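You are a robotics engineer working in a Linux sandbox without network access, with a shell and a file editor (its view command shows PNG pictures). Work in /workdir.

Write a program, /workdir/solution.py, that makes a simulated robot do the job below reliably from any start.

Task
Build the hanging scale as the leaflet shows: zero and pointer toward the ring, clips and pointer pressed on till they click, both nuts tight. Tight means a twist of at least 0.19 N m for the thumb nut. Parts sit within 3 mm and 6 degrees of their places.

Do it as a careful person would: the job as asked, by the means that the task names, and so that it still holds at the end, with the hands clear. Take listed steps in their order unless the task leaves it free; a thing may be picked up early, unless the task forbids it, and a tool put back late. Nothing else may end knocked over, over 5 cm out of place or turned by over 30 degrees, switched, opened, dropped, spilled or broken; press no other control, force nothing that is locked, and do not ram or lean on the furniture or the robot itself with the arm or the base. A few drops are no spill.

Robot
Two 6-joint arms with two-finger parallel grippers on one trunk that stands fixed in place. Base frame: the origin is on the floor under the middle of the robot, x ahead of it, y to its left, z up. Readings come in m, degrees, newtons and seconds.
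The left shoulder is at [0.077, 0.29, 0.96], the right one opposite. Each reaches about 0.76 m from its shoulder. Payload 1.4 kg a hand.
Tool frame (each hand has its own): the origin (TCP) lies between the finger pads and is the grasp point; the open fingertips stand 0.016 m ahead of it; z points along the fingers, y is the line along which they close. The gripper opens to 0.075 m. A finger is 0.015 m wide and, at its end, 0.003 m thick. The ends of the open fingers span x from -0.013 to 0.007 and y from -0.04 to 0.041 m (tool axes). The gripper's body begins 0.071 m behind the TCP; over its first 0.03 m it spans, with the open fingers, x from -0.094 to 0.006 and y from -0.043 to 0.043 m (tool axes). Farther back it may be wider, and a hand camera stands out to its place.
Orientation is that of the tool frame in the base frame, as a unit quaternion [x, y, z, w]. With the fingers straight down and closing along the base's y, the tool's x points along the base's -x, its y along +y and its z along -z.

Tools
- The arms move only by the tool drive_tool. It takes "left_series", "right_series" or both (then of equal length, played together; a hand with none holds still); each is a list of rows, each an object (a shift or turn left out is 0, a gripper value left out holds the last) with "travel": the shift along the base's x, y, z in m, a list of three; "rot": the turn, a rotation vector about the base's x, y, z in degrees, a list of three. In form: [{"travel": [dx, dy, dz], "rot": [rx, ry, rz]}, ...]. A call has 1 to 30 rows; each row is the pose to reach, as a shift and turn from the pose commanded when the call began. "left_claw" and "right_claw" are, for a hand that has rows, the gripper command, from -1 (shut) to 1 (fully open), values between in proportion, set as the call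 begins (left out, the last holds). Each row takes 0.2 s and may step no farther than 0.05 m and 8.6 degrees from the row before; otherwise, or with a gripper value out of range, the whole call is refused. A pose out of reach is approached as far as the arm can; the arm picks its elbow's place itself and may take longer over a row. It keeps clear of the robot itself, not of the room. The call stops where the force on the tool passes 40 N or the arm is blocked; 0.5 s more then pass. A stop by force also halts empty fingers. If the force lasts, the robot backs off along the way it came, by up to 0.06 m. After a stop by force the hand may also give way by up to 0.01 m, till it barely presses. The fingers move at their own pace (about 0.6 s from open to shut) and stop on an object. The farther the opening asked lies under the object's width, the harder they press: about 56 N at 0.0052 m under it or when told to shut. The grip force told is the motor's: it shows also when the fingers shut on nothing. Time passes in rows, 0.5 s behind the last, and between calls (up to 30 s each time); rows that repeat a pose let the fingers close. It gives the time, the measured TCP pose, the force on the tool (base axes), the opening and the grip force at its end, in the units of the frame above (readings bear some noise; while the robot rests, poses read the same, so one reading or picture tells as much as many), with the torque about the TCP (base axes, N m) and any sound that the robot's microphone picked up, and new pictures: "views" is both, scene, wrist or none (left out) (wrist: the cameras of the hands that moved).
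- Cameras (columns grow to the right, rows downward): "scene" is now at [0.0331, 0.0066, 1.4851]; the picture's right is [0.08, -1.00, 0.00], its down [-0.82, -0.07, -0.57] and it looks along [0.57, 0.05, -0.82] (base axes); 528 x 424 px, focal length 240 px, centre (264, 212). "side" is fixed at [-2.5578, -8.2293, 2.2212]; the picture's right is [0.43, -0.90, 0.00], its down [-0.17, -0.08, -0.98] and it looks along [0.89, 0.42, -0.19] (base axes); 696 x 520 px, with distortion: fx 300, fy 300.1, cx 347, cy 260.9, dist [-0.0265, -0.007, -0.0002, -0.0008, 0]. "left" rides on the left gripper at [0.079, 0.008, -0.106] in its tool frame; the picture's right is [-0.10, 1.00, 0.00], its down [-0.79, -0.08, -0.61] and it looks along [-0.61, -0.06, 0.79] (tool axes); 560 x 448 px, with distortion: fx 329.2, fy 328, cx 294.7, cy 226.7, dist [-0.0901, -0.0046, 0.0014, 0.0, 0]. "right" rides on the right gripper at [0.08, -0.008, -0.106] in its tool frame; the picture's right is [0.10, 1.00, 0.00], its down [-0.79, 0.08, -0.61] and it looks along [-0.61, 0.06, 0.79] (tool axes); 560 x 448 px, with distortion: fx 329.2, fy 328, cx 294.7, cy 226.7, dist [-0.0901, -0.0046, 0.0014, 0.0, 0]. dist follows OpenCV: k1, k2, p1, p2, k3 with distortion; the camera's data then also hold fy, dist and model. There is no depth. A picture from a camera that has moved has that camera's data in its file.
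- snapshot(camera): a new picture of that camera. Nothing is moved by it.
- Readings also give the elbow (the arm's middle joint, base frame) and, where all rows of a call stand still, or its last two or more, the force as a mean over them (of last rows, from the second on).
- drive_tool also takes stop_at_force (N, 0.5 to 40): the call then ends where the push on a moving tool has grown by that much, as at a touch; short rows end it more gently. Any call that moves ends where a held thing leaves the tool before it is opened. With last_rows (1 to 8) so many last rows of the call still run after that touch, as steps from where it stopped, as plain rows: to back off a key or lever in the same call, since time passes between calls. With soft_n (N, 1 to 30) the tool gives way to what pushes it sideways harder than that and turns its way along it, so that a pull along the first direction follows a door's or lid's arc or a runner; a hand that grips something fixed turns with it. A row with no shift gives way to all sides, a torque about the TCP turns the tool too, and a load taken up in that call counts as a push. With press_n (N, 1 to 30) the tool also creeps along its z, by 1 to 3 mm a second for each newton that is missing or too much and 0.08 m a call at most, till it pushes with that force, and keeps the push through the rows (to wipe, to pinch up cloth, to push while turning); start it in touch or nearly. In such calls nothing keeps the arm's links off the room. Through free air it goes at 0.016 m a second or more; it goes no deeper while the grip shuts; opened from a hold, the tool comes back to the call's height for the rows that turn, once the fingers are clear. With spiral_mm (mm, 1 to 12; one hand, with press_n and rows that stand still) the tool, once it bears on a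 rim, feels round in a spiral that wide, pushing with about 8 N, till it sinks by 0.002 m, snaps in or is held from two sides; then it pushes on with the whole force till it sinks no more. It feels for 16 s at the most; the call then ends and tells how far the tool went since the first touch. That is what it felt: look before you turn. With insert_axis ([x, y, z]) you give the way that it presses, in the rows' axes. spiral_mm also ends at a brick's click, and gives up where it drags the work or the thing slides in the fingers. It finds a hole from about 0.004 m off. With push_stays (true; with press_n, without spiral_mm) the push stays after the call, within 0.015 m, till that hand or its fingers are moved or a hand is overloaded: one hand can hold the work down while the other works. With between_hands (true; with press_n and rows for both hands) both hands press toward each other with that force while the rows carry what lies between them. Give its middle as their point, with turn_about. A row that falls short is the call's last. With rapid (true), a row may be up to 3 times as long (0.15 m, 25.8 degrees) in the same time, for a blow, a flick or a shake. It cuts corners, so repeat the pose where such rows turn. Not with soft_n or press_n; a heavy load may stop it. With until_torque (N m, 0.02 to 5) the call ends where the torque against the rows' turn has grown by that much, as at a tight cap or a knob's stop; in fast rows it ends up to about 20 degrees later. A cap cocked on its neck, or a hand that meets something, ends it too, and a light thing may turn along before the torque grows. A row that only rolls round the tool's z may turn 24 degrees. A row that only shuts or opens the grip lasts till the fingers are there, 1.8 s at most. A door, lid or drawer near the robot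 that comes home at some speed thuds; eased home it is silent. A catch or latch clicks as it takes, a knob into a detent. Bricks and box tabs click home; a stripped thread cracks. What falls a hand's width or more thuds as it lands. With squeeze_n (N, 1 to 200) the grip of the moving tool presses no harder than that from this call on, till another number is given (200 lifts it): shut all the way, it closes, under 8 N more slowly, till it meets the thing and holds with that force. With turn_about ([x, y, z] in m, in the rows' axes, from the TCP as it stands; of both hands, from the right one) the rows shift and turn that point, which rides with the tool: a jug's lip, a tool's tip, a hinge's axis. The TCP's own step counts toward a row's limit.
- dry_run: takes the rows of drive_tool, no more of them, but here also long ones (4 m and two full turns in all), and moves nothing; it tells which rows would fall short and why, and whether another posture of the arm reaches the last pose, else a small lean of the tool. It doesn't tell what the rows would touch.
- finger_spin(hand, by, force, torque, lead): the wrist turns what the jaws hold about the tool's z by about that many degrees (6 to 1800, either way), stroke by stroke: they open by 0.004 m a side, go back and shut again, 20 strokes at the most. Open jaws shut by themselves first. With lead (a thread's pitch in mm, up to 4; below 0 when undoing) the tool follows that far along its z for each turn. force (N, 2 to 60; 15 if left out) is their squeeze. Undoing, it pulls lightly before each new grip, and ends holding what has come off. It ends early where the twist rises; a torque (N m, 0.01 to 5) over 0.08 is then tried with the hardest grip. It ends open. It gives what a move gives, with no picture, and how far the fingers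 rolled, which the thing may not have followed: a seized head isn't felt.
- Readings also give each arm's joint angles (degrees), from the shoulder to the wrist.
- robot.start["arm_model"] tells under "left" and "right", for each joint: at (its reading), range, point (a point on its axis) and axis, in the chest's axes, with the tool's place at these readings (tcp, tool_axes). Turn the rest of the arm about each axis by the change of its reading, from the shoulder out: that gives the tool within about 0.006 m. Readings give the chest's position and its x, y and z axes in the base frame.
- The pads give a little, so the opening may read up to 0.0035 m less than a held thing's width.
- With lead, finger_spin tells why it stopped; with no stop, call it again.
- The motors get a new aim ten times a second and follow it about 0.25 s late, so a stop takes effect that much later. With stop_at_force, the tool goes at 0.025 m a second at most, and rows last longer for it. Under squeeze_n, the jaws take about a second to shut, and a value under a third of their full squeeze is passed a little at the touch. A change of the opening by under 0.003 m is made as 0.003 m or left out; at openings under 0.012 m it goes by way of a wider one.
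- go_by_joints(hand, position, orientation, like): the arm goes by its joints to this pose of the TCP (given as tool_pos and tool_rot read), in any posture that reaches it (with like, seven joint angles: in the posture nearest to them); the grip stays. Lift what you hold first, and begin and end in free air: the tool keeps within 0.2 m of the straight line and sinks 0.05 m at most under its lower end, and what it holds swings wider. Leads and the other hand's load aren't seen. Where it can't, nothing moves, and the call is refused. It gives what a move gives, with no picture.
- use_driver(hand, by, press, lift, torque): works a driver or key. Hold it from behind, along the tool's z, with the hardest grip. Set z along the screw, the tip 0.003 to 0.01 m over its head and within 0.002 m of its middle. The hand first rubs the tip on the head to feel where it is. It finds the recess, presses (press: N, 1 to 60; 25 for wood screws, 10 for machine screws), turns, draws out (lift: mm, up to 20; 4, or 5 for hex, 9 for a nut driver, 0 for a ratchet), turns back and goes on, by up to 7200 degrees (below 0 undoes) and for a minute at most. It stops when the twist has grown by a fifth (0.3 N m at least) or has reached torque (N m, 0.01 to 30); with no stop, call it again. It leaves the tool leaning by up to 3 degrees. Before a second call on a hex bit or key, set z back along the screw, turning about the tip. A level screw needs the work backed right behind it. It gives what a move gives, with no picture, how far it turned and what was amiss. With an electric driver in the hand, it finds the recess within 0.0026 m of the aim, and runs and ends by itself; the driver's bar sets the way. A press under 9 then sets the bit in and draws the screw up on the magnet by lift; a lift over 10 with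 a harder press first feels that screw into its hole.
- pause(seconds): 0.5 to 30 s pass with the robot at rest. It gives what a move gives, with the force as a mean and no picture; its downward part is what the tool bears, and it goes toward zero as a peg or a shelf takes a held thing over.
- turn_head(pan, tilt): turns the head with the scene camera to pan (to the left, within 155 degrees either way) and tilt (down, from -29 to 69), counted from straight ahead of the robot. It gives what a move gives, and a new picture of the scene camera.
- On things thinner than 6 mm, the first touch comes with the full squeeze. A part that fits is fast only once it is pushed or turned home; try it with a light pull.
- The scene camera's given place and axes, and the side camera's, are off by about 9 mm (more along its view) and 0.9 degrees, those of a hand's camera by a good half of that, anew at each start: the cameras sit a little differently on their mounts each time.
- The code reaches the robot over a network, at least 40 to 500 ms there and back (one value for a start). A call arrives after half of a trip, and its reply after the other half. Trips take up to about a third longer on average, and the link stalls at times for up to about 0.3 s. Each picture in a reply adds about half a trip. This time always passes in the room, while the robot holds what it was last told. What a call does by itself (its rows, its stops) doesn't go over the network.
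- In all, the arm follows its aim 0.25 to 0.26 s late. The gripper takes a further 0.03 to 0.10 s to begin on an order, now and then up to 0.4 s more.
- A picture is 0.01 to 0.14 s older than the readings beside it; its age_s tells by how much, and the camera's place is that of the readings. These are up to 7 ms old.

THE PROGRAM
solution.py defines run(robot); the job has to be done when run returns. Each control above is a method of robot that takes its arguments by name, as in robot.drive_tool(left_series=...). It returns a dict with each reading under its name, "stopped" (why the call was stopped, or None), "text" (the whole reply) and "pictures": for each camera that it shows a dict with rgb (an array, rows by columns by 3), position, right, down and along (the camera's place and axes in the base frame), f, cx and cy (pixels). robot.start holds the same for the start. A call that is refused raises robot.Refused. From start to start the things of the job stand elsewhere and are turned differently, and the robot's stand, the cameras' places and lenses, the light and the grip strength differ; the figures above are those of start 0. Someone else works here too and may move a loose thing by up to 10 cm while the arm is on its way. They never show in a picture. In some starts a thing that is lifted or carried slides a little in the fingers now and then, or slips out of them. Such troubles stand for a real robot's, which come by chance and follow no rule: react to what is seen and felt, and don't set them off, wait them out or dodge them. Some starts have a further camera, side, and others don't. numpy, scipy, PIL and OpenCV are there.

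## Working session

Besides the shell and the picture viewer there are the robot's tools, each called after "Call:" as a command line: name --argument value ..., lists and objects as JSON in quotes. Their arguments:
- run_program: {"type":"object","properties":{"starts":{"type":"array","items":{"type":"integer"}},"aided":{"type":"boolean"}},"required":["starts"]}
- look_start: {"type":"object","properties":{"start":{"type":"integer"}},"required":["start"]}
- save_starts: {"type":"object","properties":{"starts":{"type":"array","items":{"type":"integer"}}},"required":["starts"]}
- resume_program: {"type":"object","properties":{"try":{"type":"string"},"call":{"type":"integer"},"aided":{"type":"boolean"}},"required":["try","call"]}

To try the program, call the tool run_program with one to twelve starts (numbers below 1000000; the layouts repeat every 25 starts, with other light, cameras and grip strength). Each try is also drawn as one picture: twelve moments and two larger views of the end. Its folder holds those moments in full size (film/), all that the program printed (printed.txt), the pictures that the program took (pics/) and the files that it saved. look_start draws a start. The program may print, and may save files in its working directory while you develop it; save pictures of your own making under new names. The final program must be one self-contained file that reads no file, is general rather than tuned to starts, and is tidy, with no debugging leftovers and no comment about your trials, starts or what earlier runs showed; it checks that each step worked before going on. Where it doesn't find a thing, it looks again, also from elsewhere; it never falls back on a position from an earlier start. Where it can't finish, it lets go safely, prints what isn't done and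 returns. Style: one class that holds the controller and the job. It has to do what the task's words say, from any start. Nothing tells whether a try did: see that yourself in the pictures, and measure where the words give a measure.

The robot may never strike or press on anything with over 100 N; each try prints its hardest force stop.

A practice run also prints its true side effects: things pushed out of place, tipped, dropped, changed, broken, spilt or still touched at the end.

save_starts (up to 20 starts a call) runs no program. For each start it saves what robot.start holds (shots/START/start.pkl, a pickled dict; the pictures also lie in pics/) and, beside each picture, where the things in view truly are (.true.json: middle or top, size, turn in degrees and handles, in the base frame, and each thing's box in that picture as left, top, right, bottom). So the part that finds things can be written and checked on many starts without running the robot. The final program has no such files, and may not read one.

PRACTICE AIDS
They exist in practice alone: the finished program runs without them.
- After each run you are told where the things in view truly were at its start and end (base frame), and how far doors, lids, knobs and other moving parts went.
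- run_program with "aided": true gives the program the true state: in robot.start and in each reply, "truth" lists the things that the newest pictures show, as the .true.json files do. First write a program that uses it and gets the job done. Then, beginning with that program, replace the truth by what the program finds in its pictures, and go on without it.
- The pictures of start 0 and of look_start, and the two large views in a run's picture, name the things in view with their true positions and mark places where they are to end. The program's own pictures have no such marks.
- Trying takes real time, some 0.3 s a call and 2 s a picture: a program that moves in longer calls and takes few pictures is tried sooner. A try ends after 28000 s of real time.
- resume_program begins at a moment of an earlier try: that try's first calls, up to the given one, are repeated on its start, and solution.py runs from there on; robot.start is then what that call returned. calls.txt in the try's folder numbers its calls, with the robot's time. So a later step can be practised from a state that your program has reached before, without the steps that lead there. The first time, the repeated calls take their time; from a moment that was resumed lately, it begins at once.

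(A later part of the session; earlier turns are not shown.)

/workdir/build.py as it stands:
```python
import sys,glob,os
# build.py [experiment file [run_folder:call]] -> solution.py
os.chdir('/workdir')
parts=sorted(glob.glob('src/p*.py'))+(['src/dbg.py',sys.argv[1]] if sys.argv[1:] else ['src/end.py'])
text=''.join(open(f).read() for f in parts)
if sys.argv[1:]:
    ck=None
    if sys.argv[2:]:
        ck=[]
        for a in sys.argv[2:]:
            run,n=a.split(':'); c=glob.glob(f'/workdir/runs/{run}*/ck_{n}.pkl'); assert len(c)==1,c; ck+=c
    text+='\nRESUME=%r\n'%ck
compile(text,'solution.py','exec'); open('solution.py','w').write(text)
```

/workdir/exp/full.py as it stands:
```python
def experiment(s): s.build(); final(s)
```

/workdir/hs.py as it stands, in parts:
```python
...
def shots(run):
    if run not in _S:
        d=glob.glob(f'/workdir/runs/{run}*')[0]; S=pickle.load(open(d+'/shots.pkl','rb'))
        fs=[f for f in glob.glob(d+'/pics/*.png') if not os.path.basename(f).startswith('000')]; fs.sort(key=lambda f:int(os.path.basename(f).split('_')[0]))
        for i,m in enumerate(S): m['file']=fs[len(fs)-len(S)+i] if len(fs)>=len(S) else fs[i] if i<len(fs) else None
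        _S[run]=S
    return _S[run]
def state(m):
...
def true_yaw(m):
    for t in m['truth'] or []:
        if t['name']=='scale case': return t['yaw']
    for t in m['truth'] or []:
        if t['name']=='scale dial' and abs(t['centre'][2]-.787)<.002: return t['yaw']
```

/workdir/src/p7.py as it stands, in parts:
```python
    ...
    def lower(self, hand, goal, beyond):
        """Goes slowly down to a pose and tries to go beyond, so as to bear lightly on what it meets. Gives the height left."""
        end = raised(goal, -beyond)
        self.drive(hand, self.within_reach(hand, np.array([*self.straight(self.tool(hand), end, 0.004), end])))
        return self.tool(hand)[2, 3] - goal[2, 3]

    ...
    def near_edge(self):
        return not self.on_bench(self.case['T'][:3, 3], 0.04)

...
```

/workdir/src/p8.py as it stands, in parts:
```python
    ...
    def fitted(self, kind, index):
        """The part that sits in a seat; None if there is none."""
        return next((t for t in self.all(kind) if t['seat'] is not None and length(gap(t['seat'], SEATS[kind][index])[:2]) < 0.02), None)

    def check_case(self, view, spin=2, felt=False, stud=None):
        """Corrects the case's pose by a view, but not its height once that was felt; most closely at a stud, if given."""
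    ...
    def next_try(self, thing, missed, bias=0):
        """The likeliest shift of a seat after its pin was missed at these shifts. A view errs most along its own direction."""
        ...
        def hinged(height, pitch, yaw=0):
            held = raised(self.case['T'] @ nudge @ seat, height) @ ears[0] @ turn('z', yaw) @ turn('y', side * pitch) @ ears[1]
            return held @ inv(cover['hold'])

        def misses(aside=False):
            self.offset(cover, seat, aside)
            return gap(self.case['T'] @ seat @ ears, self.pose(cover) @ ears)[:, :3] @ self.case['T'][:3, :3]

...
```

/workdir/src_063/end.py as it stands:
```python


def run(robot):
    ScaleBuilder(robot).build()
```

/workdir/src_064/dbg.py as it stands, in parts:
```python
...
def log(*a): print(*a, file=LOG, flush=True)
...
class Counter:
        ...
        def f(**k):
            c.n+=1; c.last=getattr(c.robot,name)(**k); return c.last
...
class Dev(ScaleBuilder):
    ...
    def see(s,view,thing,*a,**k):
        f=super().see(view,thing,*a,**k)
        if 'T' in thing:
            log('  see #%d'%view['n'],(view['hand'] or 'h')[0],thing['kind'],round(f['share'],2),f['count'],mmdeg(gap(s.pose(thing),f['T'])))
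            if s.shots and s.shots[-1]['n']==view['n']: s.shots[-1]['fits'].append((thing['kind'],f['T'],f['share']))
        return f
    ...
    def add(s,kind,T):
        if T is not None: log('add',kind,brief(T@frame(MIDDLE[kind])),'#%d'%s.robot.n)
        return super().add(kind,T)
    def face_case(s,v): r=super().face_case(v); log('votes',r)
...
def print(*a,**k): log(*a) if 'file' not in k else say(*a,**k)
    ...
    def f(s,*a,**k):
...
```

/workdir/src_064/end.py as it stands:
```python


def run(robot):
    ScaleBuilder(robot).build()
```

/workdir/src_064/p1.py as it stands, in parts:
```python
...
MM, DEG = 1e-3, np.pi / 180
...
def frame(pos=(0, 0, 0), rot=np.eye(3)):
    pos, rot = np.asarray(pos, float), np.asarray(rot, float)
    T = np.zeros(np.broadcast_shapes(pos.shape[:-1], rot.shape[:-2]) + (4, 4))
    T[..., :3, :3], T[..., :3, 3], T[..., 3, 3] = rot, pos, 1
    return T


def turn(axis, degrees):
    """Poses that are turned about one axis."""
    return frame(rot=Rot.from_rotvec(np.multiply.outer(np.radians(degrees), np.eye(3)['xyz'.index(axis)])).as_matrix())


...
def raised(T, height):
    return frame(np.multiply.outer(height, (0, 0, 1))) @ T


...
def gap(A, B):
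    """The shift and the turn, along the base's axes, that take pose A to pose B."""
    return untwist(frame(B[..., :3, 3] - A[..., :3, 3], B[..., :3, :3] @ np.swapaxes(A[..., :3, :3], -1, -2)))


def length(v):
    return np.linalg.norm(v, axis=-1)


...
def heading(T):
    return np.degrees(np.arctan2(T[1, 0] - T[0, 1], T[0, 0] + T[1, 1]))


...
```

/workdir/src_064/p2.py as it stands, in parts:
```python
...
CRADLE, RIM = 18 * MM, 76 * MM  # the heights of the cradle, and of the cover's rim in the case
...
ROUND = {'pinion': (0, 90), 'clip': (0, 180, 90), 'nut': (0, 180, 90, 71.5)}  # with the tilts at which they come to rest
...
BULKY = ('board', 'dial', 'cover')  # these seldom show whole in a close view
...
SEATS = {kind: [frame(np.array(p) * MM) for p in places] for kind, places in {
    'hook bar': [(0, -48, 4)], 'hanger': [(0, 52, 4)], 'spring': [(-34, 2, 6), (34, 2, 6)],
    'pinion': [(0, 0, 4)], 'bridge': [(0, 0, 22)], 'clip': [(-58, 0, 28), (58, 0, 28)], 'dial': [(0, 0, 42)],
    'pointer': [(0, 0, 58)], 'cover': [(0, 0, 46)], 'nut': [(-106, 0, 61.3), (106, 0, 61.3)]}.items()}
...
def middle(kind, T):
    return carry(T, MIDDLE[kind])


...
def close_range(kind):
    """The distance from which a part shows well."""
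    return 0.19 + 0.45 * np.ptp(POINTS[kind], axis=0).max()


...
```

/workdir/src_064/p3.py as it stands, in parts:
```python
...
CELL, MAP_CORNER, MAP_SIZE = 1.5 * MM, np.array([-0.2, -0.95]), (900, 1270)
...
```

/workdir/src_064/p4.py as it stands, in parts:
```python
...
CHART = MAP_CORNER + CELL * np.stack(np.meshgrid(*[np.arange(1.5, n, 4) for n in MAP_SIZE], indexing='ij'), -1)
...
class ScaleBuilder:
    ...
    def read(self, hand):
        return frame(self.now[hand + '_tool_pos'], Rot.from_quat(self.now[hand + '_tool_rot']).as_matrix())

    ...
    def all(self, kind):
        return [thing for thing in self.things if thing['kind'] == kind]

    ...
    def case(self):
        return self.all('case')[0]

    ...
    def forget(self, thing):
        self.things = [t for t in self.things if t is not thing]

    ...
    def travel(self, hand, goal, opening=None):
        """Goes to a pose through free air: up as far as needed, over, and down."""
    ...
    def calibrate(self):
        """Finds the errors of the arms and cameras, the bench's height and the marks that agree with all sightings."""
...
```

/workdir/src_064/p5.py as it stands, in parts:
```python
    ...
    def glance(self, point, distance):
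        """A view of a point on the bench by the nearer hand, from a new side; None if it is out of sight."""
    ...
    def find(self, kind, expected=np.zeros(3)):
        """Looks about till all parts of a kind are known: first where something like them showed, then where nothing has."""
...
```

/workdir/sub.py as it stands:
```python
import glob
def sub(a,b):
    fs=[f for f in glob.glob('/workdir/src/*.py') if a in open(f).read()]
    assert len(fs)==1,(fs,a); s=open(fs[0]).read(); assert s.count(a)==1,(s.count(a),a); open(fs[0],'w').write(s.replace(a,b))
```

```bash
cd /workdir; cat > e.py <<'EOF'
from sub import sub
sub('''    def check_case(self, view, spin=2, felt=False, stud=None):
        """Corrects the case's pose by a view, but not its height once that was felt; most closely at a stud, if given."""
        rise, lean = (0.05, 0.05) if felt else (2, 0.5)
        found = self.see(view, self.case, (3, rise, lean, spin), 8)
        if found['share'] < 0.55:
            found = max(found, self.see(view, self.case, (6, 1.5 * rise, 2 * lean, 2 * spin), 25), key=lambda found: found['share'])
''','''    def check_case(self, view, spin=2, felt=False, stud=None, hidden=False):
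        """Corrects the case's pose by a view, but not its height once that was felt; most closely at a stud, if given."""
        rise, lean = (0.05, 0.05) if felt or hidden else (2, 0.5)
        found = self.see(view, self.case, (3, rise, lean, spin), 8)
        if found['share'] < 0.55:
            found = self.better(view, self.case, found, [self.case['T']], (6, 1.5 * rise, 2 * lean, 2 * spin), 25, 0)
        if found['share'] < 0.64 and not hidden:
            found = self.better(view, self.case, found, found['T'] @ turn('z', [5, -5, 10, -10]), (3, rise, lean, 3), 8, 0.09)
''')
sub('''        spin, blind = 0.02 if kind in BULKY and not aside else 2, kind == 'dial' and not aside
        if not self.check_case(view, spin, thing['felt'] or blind, seat if kind == 'nut' else None) and not blind or self.near_edge():
''','''        spin, hidden = 0.02 if kind in BULKY and not aside else 2, kind == 'dial' and not aside
        if not self.check_case(view, spin, thing['felt'], seat if kind == 'nut' else None, hidden) and not hidden or self.near_edge():
''')
sub('''    def vantages(self, hand, target, distance):''','''    def better(self, view, thing, found, guesses, errors, search, margin):
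        """The best of the fits from these guesses, if it beats the one found before by a margin; else that one."""
        return max([found] + [self.see(view, thing, errors, search, guess) for guess in guesses],
                   key=lambda f: f['share'] + margin * (f is found))

    def vantages(self, hand, target, distance):''')
sub('''
        def better(found, guesses, errors, search, margin):
            return max([found] + [self.see(view, thing, errors, search, guess) for guess in guesses],
                       key=lambda f: f['share'] + margin * (f is found))

''','')
sub("found = better(found, [last], (2","found = self.better(view, thing, found, [last], (2")
sub("found = better(found, self.swivelled","found = self.better(view, thing, found, self.swivelled")
sub("found = better(found, frame(np.outer","found = self.better(view, thing, found, frame(np.outer")
sub('''            leaning = [self.see(view, thing, errors, search, guess @ turn('x', roll)) for roll in (30, -30)]
            found = max([found] + leaning, key=lambda f: f['share'] + 0.08 * (f is found))
''','''            found = self.better(view, thing, found, guess @ turn('x', [30, -30]), errors, search, 0.08)
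''')
sub('''            wide = self.see(view, self.case, (6, 0.05, 0.02, 0.02), 30, near=stud)
''','''            wide = self.see(view, self.case, (6, 0.05, 0.02, 0.02), 30, near=stud)
''')
sub('''@ hinged(0.034, 4))
            misses(True)
            nudge = self.next_try(cover, missed, 1.5 * MM)
''','''@ hinged(0.05, 4))
            misses(True)
            nudge = self.next_try(cover, missed, 1.5 * MM)
            self.travel(hand, hinged(0.036, 4))
''')
sub("for _ in range(16):\n            if thing['kind'] == 'nut'","for _ in range(30):\n            if thing['kind'] == 'nut'")
sub('''        self.home = self.case['T']
        self.all('cradle')[0].update(T=raised(self.home, -CRADLE), seat=None)
''','''        self.all('cradle')[0].update(T=raised(self.case['T'], -CRADLE), seat=None)
''')
sub("self.edge, self.tall, self.home = np.float32(CHART[[0, 0, -1, -1], [0, -1, -1, 0]]), np.zeros(MAP_SIZE, bool), None","self.edge, self.tall = np.float32(CHART[[0, 0, -1, -1], [0, -1, -1, 0]]), np.zeros(MAP_SIZE, bool)")
sub("            self.calibrate()\n        return votes\n","            self.calibrate()\n")
sub("    def face_case(s,v): r=super().face_case(v); log('votes',r)\n","")
EOF
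python e.py; grep -n "home" src/*.py | head; grep -n "CHECKPOINT" runs/064_start152/log.txt | tail -3;  grep -n "CHECKPOINT" runs/064_start156/log.txt | tail -3; grep -n "RELEASE\|> seek\|> cap" runs/064_start152/log.txt | tail -8; cat ov.py | head -40
```

```text
src/p8.py:159:        """Presses a part home till it is heard to click."""
633:CHECKPOINT insert ('clip', 1) 523 t=880
699:CHECKPOINT insert ('dial', 0) 589 t=972
752:CHECKPOINT insert ('pointer', 0) 627 t=1046
712:CHECKPOINT insert ('dial', 0) 565 t=992
771:CHECKPOINT insert ('pointer', 0) 610 t=1059
903:CHECKPOINT cap ('cover', 0) 679 t=1166
631:RELEASE clip #523 est [0. 0. 0.] true [-0.2  0.1  0.  -0.   0. ]
697:RELEASE dial #589 est [ 0.8  1.  -0. ] true [ 0.5  0.9 -0.5  1.   0. ]
750:RELEASE pointer #627 est [ 1.2  0.9 -0.2] true [ 0.5  1.8 -1.   0.   0. ]
794:> cap cover [call 656]
903:> seek cover [call 708]
904:> seek_case [call 734]
936:> seek_case [call 782]
947:RELEASE cover #833 est None true [ 3.3 -3.   0.  10.   0. ]
# ov.py RUN cols size n[:kind[:half]] ...  -> v/a.png : pictures of a run with the fitted (yellow) and other (magenta..) outlines
import sys
exec(open('/workdir/off.py').read())
def shot(run,n):
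    d=glob.glob(f'/workdir/runs/{run}*')[0]; S=pickle.load(open(d+'/shots.pkl','rb')); m=min(S,key=lambda x:abs(x['n']-n)); n=m['n']
    fs=sorted(glob.glob(d+'/pics/*.png')); fs=[f for f in fs if not os.path.basename(f).startswith('000')]
    fs.sort(key=lambda f:int(os.path.basename(f).split('_')[0])); cand=[f for f in fs if int(os.path.basename(f).split('_')[0])==n]
    fs=[f for f in fs]; f=fs[len(fs)-len(S)+[x['n'] for x in S].index(n)] if len(fs)>=len(S) else fs[[x['n'] for x in S].index(n)]
    j=json.load(open(f[:-4]+'.json')); j['rgb']=cv2.imread(f)[...,::-1]; v=make_view(j); v.update(m); v['fingers']=finger_solids(m['hand'],m['opening']); return v
if __name__=='__main__':
    run,cols,size=sys.argv[1],int(sys.argv[2]),int(sys.argv[3]); ims=[]
    for a in sys.argv[4:]:
        a=a.split(':'); v=shot(run,int(a[0])); s=blank(); s.mount={v['hand']:v['mount']}
        best={}
        for k,T,sh in v['fits']:
            if sh>=best.get(k,(0,0))[1]-1e-9: best[k]=(T,sh)
        items=[(k,T) for k,(T,sh) in best.items()]
        if len(a)>1 and a[1]: items=[i for i in items if i[0]==a[1]]+[i for i in items if i[0]!=a[1]] if a[1]!='-' else []
        if 'case' in best and items:
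            C=[T for k,T,h,se in v['poses'] if k=='case'][0]; items+=[(k,best['case'][0]@inv(C)@T) for k,T,h,se in v['poses'] if se]
        if len(a)>2: im=draw(s,v,items,size=size,centre=(float(a[3]),float(a[4])) if len(a)>3 else project(v,carry(inv(v['mount']),TIP)),half=int(a[2]),gamma=1.6)
        else: im=draw(s,v,items,size=size,centre=(280,224),half=280,gamma=1.6)
        cv2.putText(im,a[0],(4,14),0,.5,(0,255,255)); ims.append(im)
    sheet(ims,cols)
```

```bash
cd /workdir; cat src/p2.py
```

```text
# ---------------------------------------------------------------- the parts (mm; z up from their foot, y to the ring)

def crossbar():
    return [box(-41, 41, -5, 5, 0, 6, 'steel'), box(-9, 9, -9, 9, 0, 6.5, 'steel'), hole(0, 0, 6.5, 3.2),
            tube(-34, 0, 6, 15.5, 2, 'steel'), tube(34, 0, 6, 15.5, 2, 'steel')]


def both_sides(make):
    return make(-1) + make(1)


SHAPES = {
    'case': [tube(0, 0, 0, 4.1, 85.3, 'blue'), tube(0, 0, 4.1, 23.2, 2.1, 'steel'),
             tube(0, 0, 4.1, 45.8, 85.3, 'blue', 81.7, (-84.5, 85.4)), tube(0, 0, 4.1, 45.8, 85.3, 'blue', 81.7, (94.6, 264.5)),
             tube(0, 52, 4.1, 16.2, 2.5, 'steel'), tube(0, -48, 4.1, 16.2, 2.5, 'steel')] + both_sides(lambda k: [
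                 box(k * 84, k * 118, -12.3, 12.3, 39.6, 45.2, 'blue'), tube(k * 106, 0, 45.2, 64.4, 2.9, 'steel'),
                 tube(k * 58, 0, 4.1, 22, 5.7, 'steel'), tube(k * 58, 0, 22, 34.4, 2.9, 'steel'),
                 tube(k * 53.9, 53.9, 4.1, 41.8, 3.3, 'blue'), tube(k * 53.9, -53.9, 4.1, 41.8, 3.3, 'blue')]),
    'hook bar': crossbar() + [box(-4, 4, -52, 0, 0, 6, 'steel'), box(9.8, 16, 0, 69, 0, 6, 'steel'), box(8, 9.9, 9, 69, 0, 6, 'steel', False),
                              tube(0, -74, 1.2, 4.4, 17.4, 'steel', 11.7, (-135, 90))],
    'hanger': crossbar() + [box(-4, 4, 0, 51, 0, 6, 'steel'), tube(0, 68.1, 1, 6, 18.8, 'steel', 12)],
    'spring': [tube(0, 6.5, -33.7, 33.7, 6.55, 'black', lying=True)] + both_sides(
        lambda k: [tube(0, k * 50, 6.3, 6.5, 6.1, 'black', 4)]),
    'pinion': [tube(0, 0, 0, 8.5, 7.7, 'brass'), tube(0, 0, 8.5, 52.3, 5.7, 'brass'), tube(0, 0, 52.3, 58.5, 2.6, 'brass')],
    'bridge': [box(-68, 68, -10, 10, 0, 5.5, 'zinc'), hole(0, 0, 5.5, 6.26), hole(-58, 0, 5.5, 3.1), hole(58, 0, 5.5, 3.1)],
    'clip': [tube(0, 0, 1, 10, 7.8, 'black'), tube(0, 0, 10, 11.8, 6.5, 'black'), tube(0, 0, 0, 1, 7.2, 'black'), hole(0, 0, 0, 3)],
    'dial': [tube(0, 0, 0, 2, 80.5, 'paper'), tube(0, 0, 1.98, 2.02, 78, 'red', 75.3), tube(0, 0, 2, 10.4, 13.5, 'black', 6.8),
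             prism([(0, 61.5), (6.2, 76), (-6.2, 76)], 1.98, 2.02, 'red')],
    'pointer': [tube(0, 0, 0, 11.3, 7.8, 'red'), prism([(-3.6, 6), (3.6, 6), (0.8, 67), (-0.8, 67)], 0, 1.7, 'red'),
                prism([(-3.7, -6), (3.7, -6), (6.1, -24.9), (-6.1, -24.9)], 0, 1.7, 'red')],
    'cover': [tube(0, 0, 0, 26.4, 86.3, 'blue', 78), tube(0, 0, 26.4, 30, 83.3, 'blue', 76.8), tube(0, 0, 27.4, 27.5, 76.8, 'glass')]
    + both_sides(lambda k: [box(k * 84, k * 119, -12.2, 12.2, 0, 9.6, 'blue'), hole(k * 106, 0, 9.6, 3.35)]),
    'nut': [tube(0, 0, 0.6, 21.8, 5.7, 'brass'), tube(0, 0, 21.8, 32.2, 12.55, 'brass'), tube(0, 0, 32.2, 33, 11.7, 'brass'),
            hole(0, 0, 0, 3.3)],
    'cradle': [box(-129, 129, -80, 80, 0, 18, 'wood')] + both_sides(lambda k: [
        tube(k * x, j * y, 18, z, 6, 'wood') for j in (-1, 1) for x, y, z in ((65, 65, 41), (101, 19, 62))]),
    'board': [box(-130, 130, -55, 55, 0, 8, 'wood'), box(-4, 4, 8, 48, 8, 17, 'wood'), box(-89, -81, 8, 48, 8, 17, 'wood'),
              tube(50, -27, 8, 18, 2, 'steel'), tube(105, -27, 8, 18, 2, 'steel')],
}
SITE = [tube(0, 0, 0, 50, 105, 'blue'), box(-135, 135, -25, 25, 0, 70, 'blue'), box(-25, 25, -150, 150, 0, 20, 'blue')]
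POINTS = {kind: corners(solids) for kind, solids in SHAPES.items()}
MIDDLE = {kind: (p.min(0) + p.max(0)) / 2 for kind, p in POINTS.items()}
KIT = {'board': 1, 'pinion': 1, 'cover': 1, 'dial': 1, 'hook bar': 1, 'hanger': 1, 'bridge': 1, 'spring': 2, 'pointer': 1,
       'nut': 2, 'clip': 2}
CRADLE, RIM = 18 * MM, 76 * MM  # the heights of the cradle, and of the cover's rim in the case
PEG = np.array([105, -27, 8]) * MM  # where the pinion stands on the board
ROUND = {'pinion': (0, 90), 'clip': (0, 180, 90), 'nut': (0, 180, 90, 71.5)}  # with the tilts at which they come to rest
CLICKING = ('clip', 'pointer')
SMALL = ('clip', 'nut')  # these fit between the fingers however they lie
BULKY = ('board', 'dial', 'cover')  # these seldom show whole in a close view
PLAYING = ('hook bar', 'hanger', 'spring', 'dial', 'pointer')  # these have play in their seats
TWO_WAYS = ('spring', 'bridge', 'cover')

# Where each part sits in the case.
SEATS = {kind: [frame(np.array(p) * MM) for p in places] for kind, places in {
    'hook bar': [(0, -48, 4)], 'hanger': [(0, 52, 4)], 'spring': [(-34, 2, 6), (34, 2, 6)],
    'pinion': [(0, 0, 4)], 'bridge': [(0, 0, 22)], 'clip': [(-58, 0, 28), (58, 0, 28)], 'dial': [(0, 0, 42)],
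    'pointer': [(0, 0, 58)], 'cover': [(0, 0, 46)], 'nut': [(-106, 0, 61.3), (106, 0, 61.3)]}.items()}
# The heights in the case at which a part's foot meets what it goes over.
GATES = {'hook bar': [17.5], 'hanger': [17.5], 'spring': [15], 'pinion': [24], 'bridge': [57, 35.5], 'clip': [35.5],
         'dial': [57], 'pointer': [64], 'nut': [66]}
ORDER = [(kind, i) for kind, seats in SEATS.items() for i in range(len(seats))]

# Where each part can be pinched: x, y, z, heading of the closing line, width, reach of the tips past that point, cost.
BAR = [(x, 0, 3.5, 90, 10, 2.5, abs(x) / 20) for x in (-25, -21, -17, 17, 21, 25)]
PINCHES = {
    'case': [(83.5 * np.cos(a * DEG), 83.5 * np.sin(a * DEG), 37, a, 3.7, 12, 0)
             for q in range(0, 360, 90) for a in (q + 22, q + 29, q + 62, q + 72)],
    'hook bar': BAR + [(12.4, y, 3.5, 0, 7.5, 2.5, np.hypot(y, 12) / 20) for y in (18, 26, 40, 58)]
    + [(0, -y, 3.5, 0, 8, 2.5, y / 20) for y in (18, 23, 45)],
    'hanger': BAR + [(0, y, 3.5, 0, 8, 2.5, y / 20) for y in (18, 42)],
    'spring': [(0, y, 6.5, 0, 13, 4.5, abs(y) / 20) for y in (-22, 0, 22)],
    'pinion': [(0, 0, 42, 0, 11.4, 9, 0), (0, 0, 40, 0, 11.4, 4, 1)],
    'bridge': [(x, 0, 3.2, 90, 20, 2.2, abs(x) / 25) for x in (-50, -20, 0, 20, 50)],
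    'clip': [(0, 0, 5.6, 0, 15.2, 4, 0), (0, 0, 6.7, 0, 15.2, 2.5, 0.5), (0, 0, 4.5, 0, 15.2, 2.5, 0.7)],
    'dial': [(0, 0, 6.8, a, 26, 3.3, 1.5 * (abs(a - 90) > 45)) for a in np.arange(22.5, 180, 45)],
    'pointer': [(0, 0, 6.8, a, 15.6, 3.6, abs(a) / 90) for a in range(-90, 90, 15)],
    'cover': [(x, 0, 5, 90, 24.4, 4, 3 * (abs(x) > 105)) for x in (-108, -102, 102, 108)],
    'nut': [(0, 0, 27, 0, 25.4, 6, 0), (0, 0, 25.5, 0, 25.4, 3, 3)],
}
# Where else a fingertip can press on a part to draw it nearer.
HANDLES = {kind: [(r * np.cos(a), r * np.sin(a), 0) for a in np.radians(np.arange(0, 360, 20))] for kind, r in (('dial', 62), ('cover', 64))}
EYES = np.array([(0, 50, 0), (0, -50, 0)]) * MM  # a spring rolls under a fingertip, unless that presses an eye flat


def middle(kind, T):
    return carry(T, MIDDLE[kind])


def rim_by(seat):
    """The place on the cover's rim that is next to a nut's seat."""
    return frame((-0.026 * np.sign(seat[0, 3]), 0, RIM - seat[2, 3])) @ seat


def close_range(kind):
    """The distance from which a part shows well."""
    return 0.19 + 0.45 * np.ptp(POINTS[kind], axis=0).max()


def flesh(solids):
    """Points that fill solids, some 7 mm apart."""
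    p = np.vstack([(b + u * (b[:, None] - b)).reshape(-1, 3) for s in solids for b in s['blocks']
                   for u in np.linspace(0, 0.5, 2 + int(np.ptp(b, axis=0).max() / 0.016))])
    return p[np.unique(np.rint(p / 0.007), axis=0, return_index=True)[1]]


FLESH = {kind: flesh(SHAPES[kind]) for kind in PINCHES}


def footprint(kind, T):
    """Points that cover a part as seen from above."""
    p = carry(T, FLESH[kind])[:, :2]
    return p[np.unique(np.rint(p / 0.007), axis=0, return_index=True)[1]]


def trailed(kind, T, handle, step):
    """The pose of a part after a point of it is drawn along the bench by a short step."""
    p = carry(T, FLESH[kind]) - handle
    angle = -np.cross(p.mean(0), step)[2] / (p[:, :2] ** 2).sum(1).mean() * (0.25 if kind == 'spring' else 1)
    return frame(handle + step) @ turn('z', np.degrees(angle)) @ frame(-handle) @ T


def propped(kind, T, ground):
    """The pose in which a part would lean on what lies under it."""
    p = carry(T, FLESH[kind])
    arms, lack = np.c_[np.ones(len(p)), (p - p.mean(0))[:, :2]], ground[cells(p[:, :2])] - p[:, 2]
    rise, dx, dy = linprog((1, 0, 0), -arms, -lack, bounds=[(-1, 1), (-0.6, 0.6), (-0.6, 0.6)]).x
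    lean = np.array([dy, -dx, 0]) @ T[:3, :3] * (1, kind != 'spring', 0)
    return frame(p.mean(0) + rise * UP, T[:3, :3]) @ twist(np.r_[0, 0, 0, lean]) @ frame(-FLESH[kind].mean(0))


def alike(kind, T):
    """The poses of a part that can't be told from T. A round part on its side has its x axis level."""
    if kind in TWO_WAYS:
        return T @ turn('z', [0, 180])
    if kind not in ROUND:
        return T[None]
    if abs(T[2, 2]) > 0.94:
        return T @ turn('z', np.arange(0, 360, 15))
    return T @ turn('z', np.degrees(np.arctan2(-T[2, 0], T[2, 1])) + np.array([0, 180]))


def tilted(kind, T, tilt):
    """A round part, turned about its middle till its axis is so many degrees from upright."""
    axis = unit(T[:3, 2] * (1, 1, 0) + (1e-9, 0, 0)) * np.sin(tilt * DEG) + UP * np.cos(tilt * DEG)
    return frame(middle(kind, T), Rot.align_vectors([axis], [T[:3, 2]])[0].as_matrix() @ T[:3, :3]) @ frame(-MIDDLE[kind])


def rests(kind, step):
    """The ways a part can lie on a level top, with its middle over the origin; headings go by so many degrees."""
    turns = turn('z', np.arange(0, 180 if kind in TWO_WAYS + ('case', 'board') else 360, step))
    if kind in ROUND:
        turns = np.vstack([turns[:None if tilt % 180 else 1] @ turn('x', tilt) for tilt in ROUND[kind]])
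    poses = turns @ frame(-MIDDLE[kind])
    poses[:, 2, 3] -= (poses[:, 2, :3] @ POINTS[kind].T).min(1) + poses[:, 2, 3]
    return poses


# ---------------------------------------------------------------- finding parts by their colour and outline

HUES = {'bench': (0, 0), 'blue': (-0.19, 0.59), 'grey': (0.33, 0.22), 'wood': (0.68, -0.15), 'brass': (0.72, -0.9), 'red': (1.4, 0.1)}
GREYS = {'black': (-9, 0.1), 'steel': (-9, 0.9), 'zinc': (0.1, 9), 'paper': (0.2, 9)}  # brightness beside the bench's
DULL = ('black', 'steel', 'zinc', 'wood')


def coloured(view, material):
    """The pixels of a view that may be of a material. Colours are judged against the green of the bench."""
    if 'hue' not in view:
        L = np.log(cv2.GaussianBlur(view['rgb'].astype(np.float32), (0, 0), 0.8) + 6)
        green = L[(L[..., 1] - L[..., 0] > 0.17) & (L[..., 1] - L[..., 2] > 0.03)]
        L -= np.median(green, 0) if len(green) > 2000 else np.median(L) + np.array([0.1, 0.45, 0.25])
        chroma, light = L[..., ::2] - L[..., 1:2], L.mean(2)
        apart = np.array([length(chroma - np.float32(h)) for h in HUES.values()])
        apart[0] = 2 * apart[0] + (light < -0.9)
        view.update(hue=np.uint8(apart.argmin(0)), light=np.int8(30 * light.clip(-4, 4)))
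    low, high = 30 * np.array(GREYS.get(material, (-9, 9)))
    return (view['hue'] == list(HUES).index('grey' if material in GREYS else material)) & (view['light'] > low) & (view['light'] < high)


def stencil(view, kind, T):
    """A part's outline, to score a picture by: positive on its main colour, negative just around. Also its corner's pixel."""
    blocks = [(b, 1 + (s['material'] != SHAPES[kind][0]['material'])) for s in SHAPES[kind] for b in s['blocks']]
    uv = project(view, carry(T, POINTS[kind])).clip(-200, 800)
    corner = uv.min(0).astype(int) - 8
    mask, outlines = np.zeros((uv.max(0) - corner).astype(int)[::-1] + 9, np.uint8), np.int32(np.rint((uv - corner) * 8))
    for (block, value), end in zip(blocks, np.cumsum([len(b) for b, _ in blocks])):
        cv2.fillConvexPoly(mask, cv2.convexHull(outlines[end - len(block):end]), value, shift=3)
    main, around = mask == 1, (cv2.dilate(mask, disc(6)) > 0) & (cv2.dilate(mask, disc(1)) == 0)
    return np.float32(main / max(main.sum(), 1) - around / around.sum()) / 2, corner


def match(view, signs, kind, T, reach):
    """How well a part's outline matches the signs (+1: its colour, -1: another) within reach px; and the pixel of its middle."""
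    weights, corner = stencil(view, kind, T)
    size = np.array(weights.shape[::-1]) + 2 * reach
    window = cv2.warpAffine(signs, np.c_[np.eye(2), reach - corner], tuple(size), flags=cv2.INTER_NEAREST)
    _, score, _, at = cv2.minMaxLoc(cv2.matchTemplate(window, weights, cv2.TM_CCORR))
    if kind in BULKY:
        score /= max(np.abs(weights * window[at[1]:, at[0]:][:len(weights), :weights.shape[1]]).sum(), 0.7)
    return score, project(view, carry(T, MIDDLE[kind])) + at - reach


def find_zero(view, T):
    """A dial's pose with its y axis on the red zero mark; None if that doesn't show."""
    a = np.radians(np.arange(360))
    p = carry(T, np.stack([np.c_[-r * np.sin(a), r * np.cos(a), 0 * a + 0.002] for r in (0.067, 0.069, 0.071)]))
    rgb = np.log(sample(view['rgb'], project(view, p)) + 6.0)
    red = np.where(inside(view, p), 2 * rgb[..., 0] - rgb[..., 1] - rgb[..., 2], 0).min(0)
    red = sum(np.roll(red, k) for k in range(-2, 3)) / 5
    return T @ turn('z', red.argmax()) if red.max() > max(np.percentile(red, 90), 0) + 0.5 else None


def find_ears(view, T):
    """A cover's pose with its x axis on the ears; None if neither shows."""
    points = np.array([(k * x, j * y, 8) for k in (1, -1) for j in (1, -1) for x in (94, 100, 112, 116) for y in (7, 10, 16, 19)]) * MM
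    turns, eye = turn('z', np.arange(-90, 90, 0.5)), inv(T)[:3, 3]
    local = np.array([carry(spin, points) for spin in turns])
    rays = local + (eye - local) * np.reshape((7, 14, 22), (3, 1, 1, 1)) * MM / max(eye[2] - 8 * MM, 0.025)
    p, unhidden = carry(T, local), (length(rays[..., :2]) > 88 * MM).all(0)
    blue = sample(np.float32(coloured(view, 'blue')), project(view, p)) - 0.5
    score = (blue * inside(view, p) * unhidden) @ np.sign(0.013 - np.abs(points[:, 1]))
    return T @ turns[cv2.GaussianBlur(score, (0, 0), 3).argmax()] if score.max() > 7 else None


def find_mouth(view, T):
    """A clip's pose, turned over if the end that shows has a hole and should not, or the other way round."""
    facing, a = T[:3, 2] @ unit(T[:3, 3]), np.radians(np.arange(0, 360, 20))
    rings = np.stack([np.c_[r * np.cos(a), r * np.sin(a), 0 * a + 11.8 * (facing < 0)] for r in (1.2, 5.2)]) * MM
    inner, outer = np.median(sample(view['rgb'], project(view, carry(T, rings))).mean(2), 1) + 3
    agrees = inner < 0.8 * outer if facing > 0 else inner > 0.65 * outer
    return T if agrees or abs(facing) < 0.4 else T @ frame(2 * MIDDLE['clip']) @ turn('x', 180)


HEADINGS = {'dial': find_zero, 'cover': find_ears, 'clip': find_mouth}
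```

```bash
cd /workdir; export OMP_NUM_THREADS=1 OPENBLAS_NUM_THREADS=1; python build.py exp/full.py; cat > t26.py <<'EOF'
exec(open('/workdir/hs.py').read())
S=[m for m in shots('064_start152') if 698<m['n']<722]
for m in S:
    s,v=state(m); tr={t['name']:t for t in m['truth'] or []}
    if not s.all('cover'): s.add('cover',np.eye(4))
    cov=s.all('cover')[0]; cov['T']=s.case['T']@SEATS['cover'][0]
    y0=heading(s.case['T']); ok=s.check_case(v)
    fits=[s.see(v,cov,(8,6,6,6),25,raised(s.case['T']@SEATS['cover'][0],0.003)@turn('z',a)) for a in (0,10,-10)]
    print(m['n'],m['tag'],ok,'%.0f->%.0f'%(y0,heading(s.case['T'])),true_yaw(m),[(round(f['share'],2),f['headed'],round(heading(f['T'])),(gap(s.case['T']@SEATS['cover'][0],f['T'])[:3]*1e3).round(0).tolist()) for f in fits],tr.get('glazed cover',{}).get('yaw'))
EOF
python t26.py
```

```text
699 cap True 28->18 19.0 [(np.float64(0.81), False, 19, [4.0, 1.0, 2.0]), (np.float64(0.92), False, 29, [3.0, 0.0, 2.0]), (np.float64(0.79), False, 10, [4.0, 1.0, 2.0])] 28.0
702 cap True 28->17 16.0 [(np.float64(0.94), False, 16, [4.0, 0.0, -0.0]), (np.float64(0.96), False, 26, [4.0, -0.0, -0.0]), (np.float64(0.86), False, 8, [4.0, 0.0, 0.0])] 26.0
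704 cap True 27->17 16.0 [(np.float64(0.9), True, 26, [5.0, -2.0, -3.0]), (np.float64(0.9), True, 26, [5.0, -2.0, -3.0]), (np.float64(0.9), True, 26, [5.0, -2.0, -3.0])] 26.0
706 cap True 26->17 16.0 [(np.float64(0.69), True, 26, [3.0, -0.0, 0.0]), (np.float64(0.7), False, 26, [3.0, -0.0, 0.0]), (np.float64(0.57), False, 6, [3.0, -0.0, -1.0])] 26.0
708 cap True 27->17 16.0 [(np.float64(0.82), True, 26, [5.0, -1.0, -1.0]), (np.float64(0.82), True, 26, [5.0, -1.0, -1.0]), (np.float64(0.82), True, 26, [5.0, -1.0, -1.0])] 26.0
710 seek True 27->16 16.0 [(np.float64(0.79), True, 27, [4.0, -2.0, -1.0]), (np.float64(0.78), True, 26, [4.0, -1.0, -1.0]), (np.float64(0.78), True, 26, [4.0, -2.0, -1.0])] 26.0
712 seek True 27->17 16.0 [(np.float64(0.9), True, 26, [4.0, -0.0, -0.0]), (np.float64(0.9), True, 26, [4.0, -0.0, -0.0]), (np.float64(0.9), True, 26, [4.0, -0.0, -0.0])] 26.0
714 seek False 27->27 17.0 [(0.0, False, 27, [-0.0, -0.0, 3.0]), (0.0, False, 37, [-0.0, -0.0, 3.0]), (0.0, False, 17, [-0.0, -0.0, 3.0])] 26.0
717 seek True 27->22 16.0 [(np.float64(0.81), False, 26, [7.0, -1.0, -4.0]), (np.float64(0.82), False, 27, [7.0, -1.0, -4.0]), (np.float64(0.48), False, 19, [5.0, -1.0, -0.0])] 26.0
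720 seek False 27->27 17.0 [(0.0, False, 27, [0.0, 0.0, 3.0]), (0.0, False, 37, [0.0, 0.0, 3.0]), (0.0, False, 17, [0.0, 0.0, 3.0])] 26.0
```

```bash
cd /workdir; cat > e.py <<'EOF'
from sub import sub
sub('''        place = middle(kind, thing['T'])
        self.forget(thing)
        self.unseen |= length(CHART - place[:2]) < 0.13
        self.glance(place, close_range(kind))
        self.find(kind, place)
        thing.update(T=self.things[-1]['T'])
        self.things[-1], self.views = thing, []
''','''        place = middle(kind, thing['T'])
        self.forget(thing)
        self.unseen |= length(CHART - place[:2]) < 0.13
        view = self.glance(place, close_range(kind))
        if kind == 'cover' and view and self.fitted('pointer', 0) and self.check_case(view):  # on the case, its colour doesn't stand out
            guesses = self.case['T'] @ SEATS[kind][0] @ turn('z', [0, 12, -12])
            found = self.better(view, thing, dict(share=0.72, headed=False), guesses, (8, 6, 6, 6), 25, 0)
            if found['headed']:
                self.add(kind, found['T'])
        self.find(kind, place)
        thing.update(T=self.things[-1]['T'])
        self.things[-1], self.views = thing, []
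''')
sub('''        left = self.lower(hand, thing['T'] @ G, (1 if kind in (*ROUND, 'case', 'bridge') else 6 if kind == 'cover' else 4) * MM)
''','''        aloft = kind in (*ROUND, 'case', 'bridge') or thing['T'][2, 3] > self.bench + 0.03
        left = self.lower(hand, thing['T'] @ G, (1 if aloft else 6 if kind == 'cover' else 4) * MM)
''')
EOF
python e.py; sed -n 60,130p src/p1.py
```

```text
    return v / np.maximum(length(v), 1e-12)[..., None]


def heading(T):
    return np.degrees(np.arctan2(T[1, 0] - T[0, 1], T[0, 0] + T[1, 1]))


def doubt(T, shift, rise, lean, spin):
    """The covariance, in a body's own axes, of errors (mm and degrees) sideways, upward, in tilt and in heading."""
    R = np.kron(np.eye(2), T[:3, :3])
    return R.T @ np.diag(np.square([shift * MM, shift * MM, rise * MM, lean * DEG, lean * DEG, spin * DEG])) @ R


# ---------------------------------------------------------------- solids

COLOURS = {'blue': (45, 95, 160), 'steel': (120, 118, 118), 'black': (42, 42, 46), 'void': (8, 8, 8), 'brass': (175, 130, 30),
           'zinc': (205, 205, 210), 'paper': (225, 215, 205), 'red': (200, 25, 25), 'wood': (120, 75, 40),
           'bench': (75, 125, 90), 'hand': (45, 43, 43), 'glass': (105, 120, 105)}
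MATERIALS = list(COLOURS)
ALBEDO = np.array(list(COLOURS.values()), float)


def hull(corners, material, drawn=True):
    """A convex solid from its corners (mm). One that isn't drawn only hides what lies behind it."""
    v = np.array(corners, float) * MM
    planes = ConvexHull(v).equations
    planes = planes[np.sort(np.unique(planes.round(6) + 0.0, axis=0, return_index=True)[1])]
    on = np.abs(v @ planes[:, :3].T + planes[:, 3]) < 1e-7
    lines = [(v[i], v[j]) for i in range(len(v)) for j in range(i) if drawn and (on[i] & on[j]).sum() >= 2]
    return dict(planes=planes, lines=lines, material=MATERIALS.index(material), blocks=[v],
                centre=v.mean(0), reach=length(v - v.mean(0)).max())


def prism(outline, z0, z1, material, drawn=True):
    return hull([(x, y, z) for z in (z0, z1) for x, y in outline], material, drawn)


def box(x0, x1, y0, y1, z0, z1, material, drawn=True):
    return prism([(x0, y0), (x1, y0), (x1, y1), (x0, y1)], z0, z1, material, drawn)


def tube(x, y, z0, z1, radius, material, bore=0.0, arc=None, lying=False):
    """A cylinder or tube along z (mm). Lying: along y, with y for its height. arc limits it to a range of degrees."""
    R = np.array([[1., 0, 0], [0, 0, 1], [0, -1, 0]]) if lying else np.eye(3)
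    centre = np.array((x, (z0 + z1) / 2, y) if lying else (x, y, (z0 + z1) / 2)) * MM
    half, radius, bore = abs(z1 - z0) / 2 * MM, radius * MM, bore * MM
    a = np.radians(np.linspace(*(arc or (0, 360)), 33 if radius > 0.02 else 13))
    rims = np.array([np.c_[r * np.cos(a), r * np.sin(a), 0 * a + z] for r in (radius, bore) for z in (-half, half)])
    rims = rims @ R.T + centre
    blocks = [rims[:, i:i + 2].reshape(-1, 3) for i in range(len(a) - 1)] if bore else [rims[:2].reshape(-1, 3)]
    return dict(R=R, centre=centre, half=half, radius=radius, bore=bore, material=MATERIALS.index(material),
                arc=None if arc is None else np.radians(arc), reach=np.hypot(half, radius), blocks=blocks)


def hole(x, y, z, radius):
    """The dark mouth of a bore."""
    return tube(x, y, z - 0.02, z + 0.02, radius, 'void')


def moved(solids, T):
    out = []
    for s in solids:
        s = dict(s, centre=carry(T, s['centre']), blocks=[carry(T, b) for b in s['blocks']])
        if 'planes' in s:
            s.update(planes=s['planes'] @ inv(T), lines=[carry(T, ends) for ends in s['lines']])
        else:
            s.update(R=T[:3, :3] @ s['R'])
        out.append(s)
    return out
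```

```bash
cd /workdir; export OMP_NUM_THREADS=1 OPENBLAS_NUM_THREADS=1; python build.py exp/full.py; cat > t26.py <<'EOF'
exec(open('/workdir/hs.py').read())
for d in sorted(glob.glob('runs/064*')):
    run=os.path.basename(d); out=[]
    S=[m for m in shots(run) if any(k=='pointer' and se for k,T,h,se in m['poses']) and not any(k=='cover' and (se or h) for k,T,h,se in m['poses'])]
    i=[n for n,m in enumerate(shots(run)) if S and m is S[0]]
    S=([shots(run)[i[0]-1]] if i else [])+S[:2]
    for m in S:
        s,v=state(m)
        if not s.all('cover'): continue
        cov=s.all('cover')[0]
        if not s.check_case(v): continue
        fits=[s.see(v,cov,(8,6,6,6),25,s.case['T']@SEATS['cover'][0]@turn('z',a)) for a in (0,12,-12)]
        f=max(fits,key=lambda f:f['share']); out.append((m['n'],round(float(f['share']),2),f['headed']))
    print(run,out)
EOF
python t26.py
```

```text
064_start152 [(627, 0.32, False)]
064_start153 [(691, 0.3, True)]
064_start154 [(660, 0.35, False)]
064_start156 [(610, 0.34, True)]
064_start157 [(634, 0.28, True)]
064_start158 [(554, 0.26, True)]
064_start159 []
064_start160 [(567, 0.2, True)]
064_start161 [(659, 0.33, True)]
064_start167 [(536, 0.3, True)]
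064_start169 [(669, 0.27, False)]
064_start172 [(722, 0.26, True)]
```

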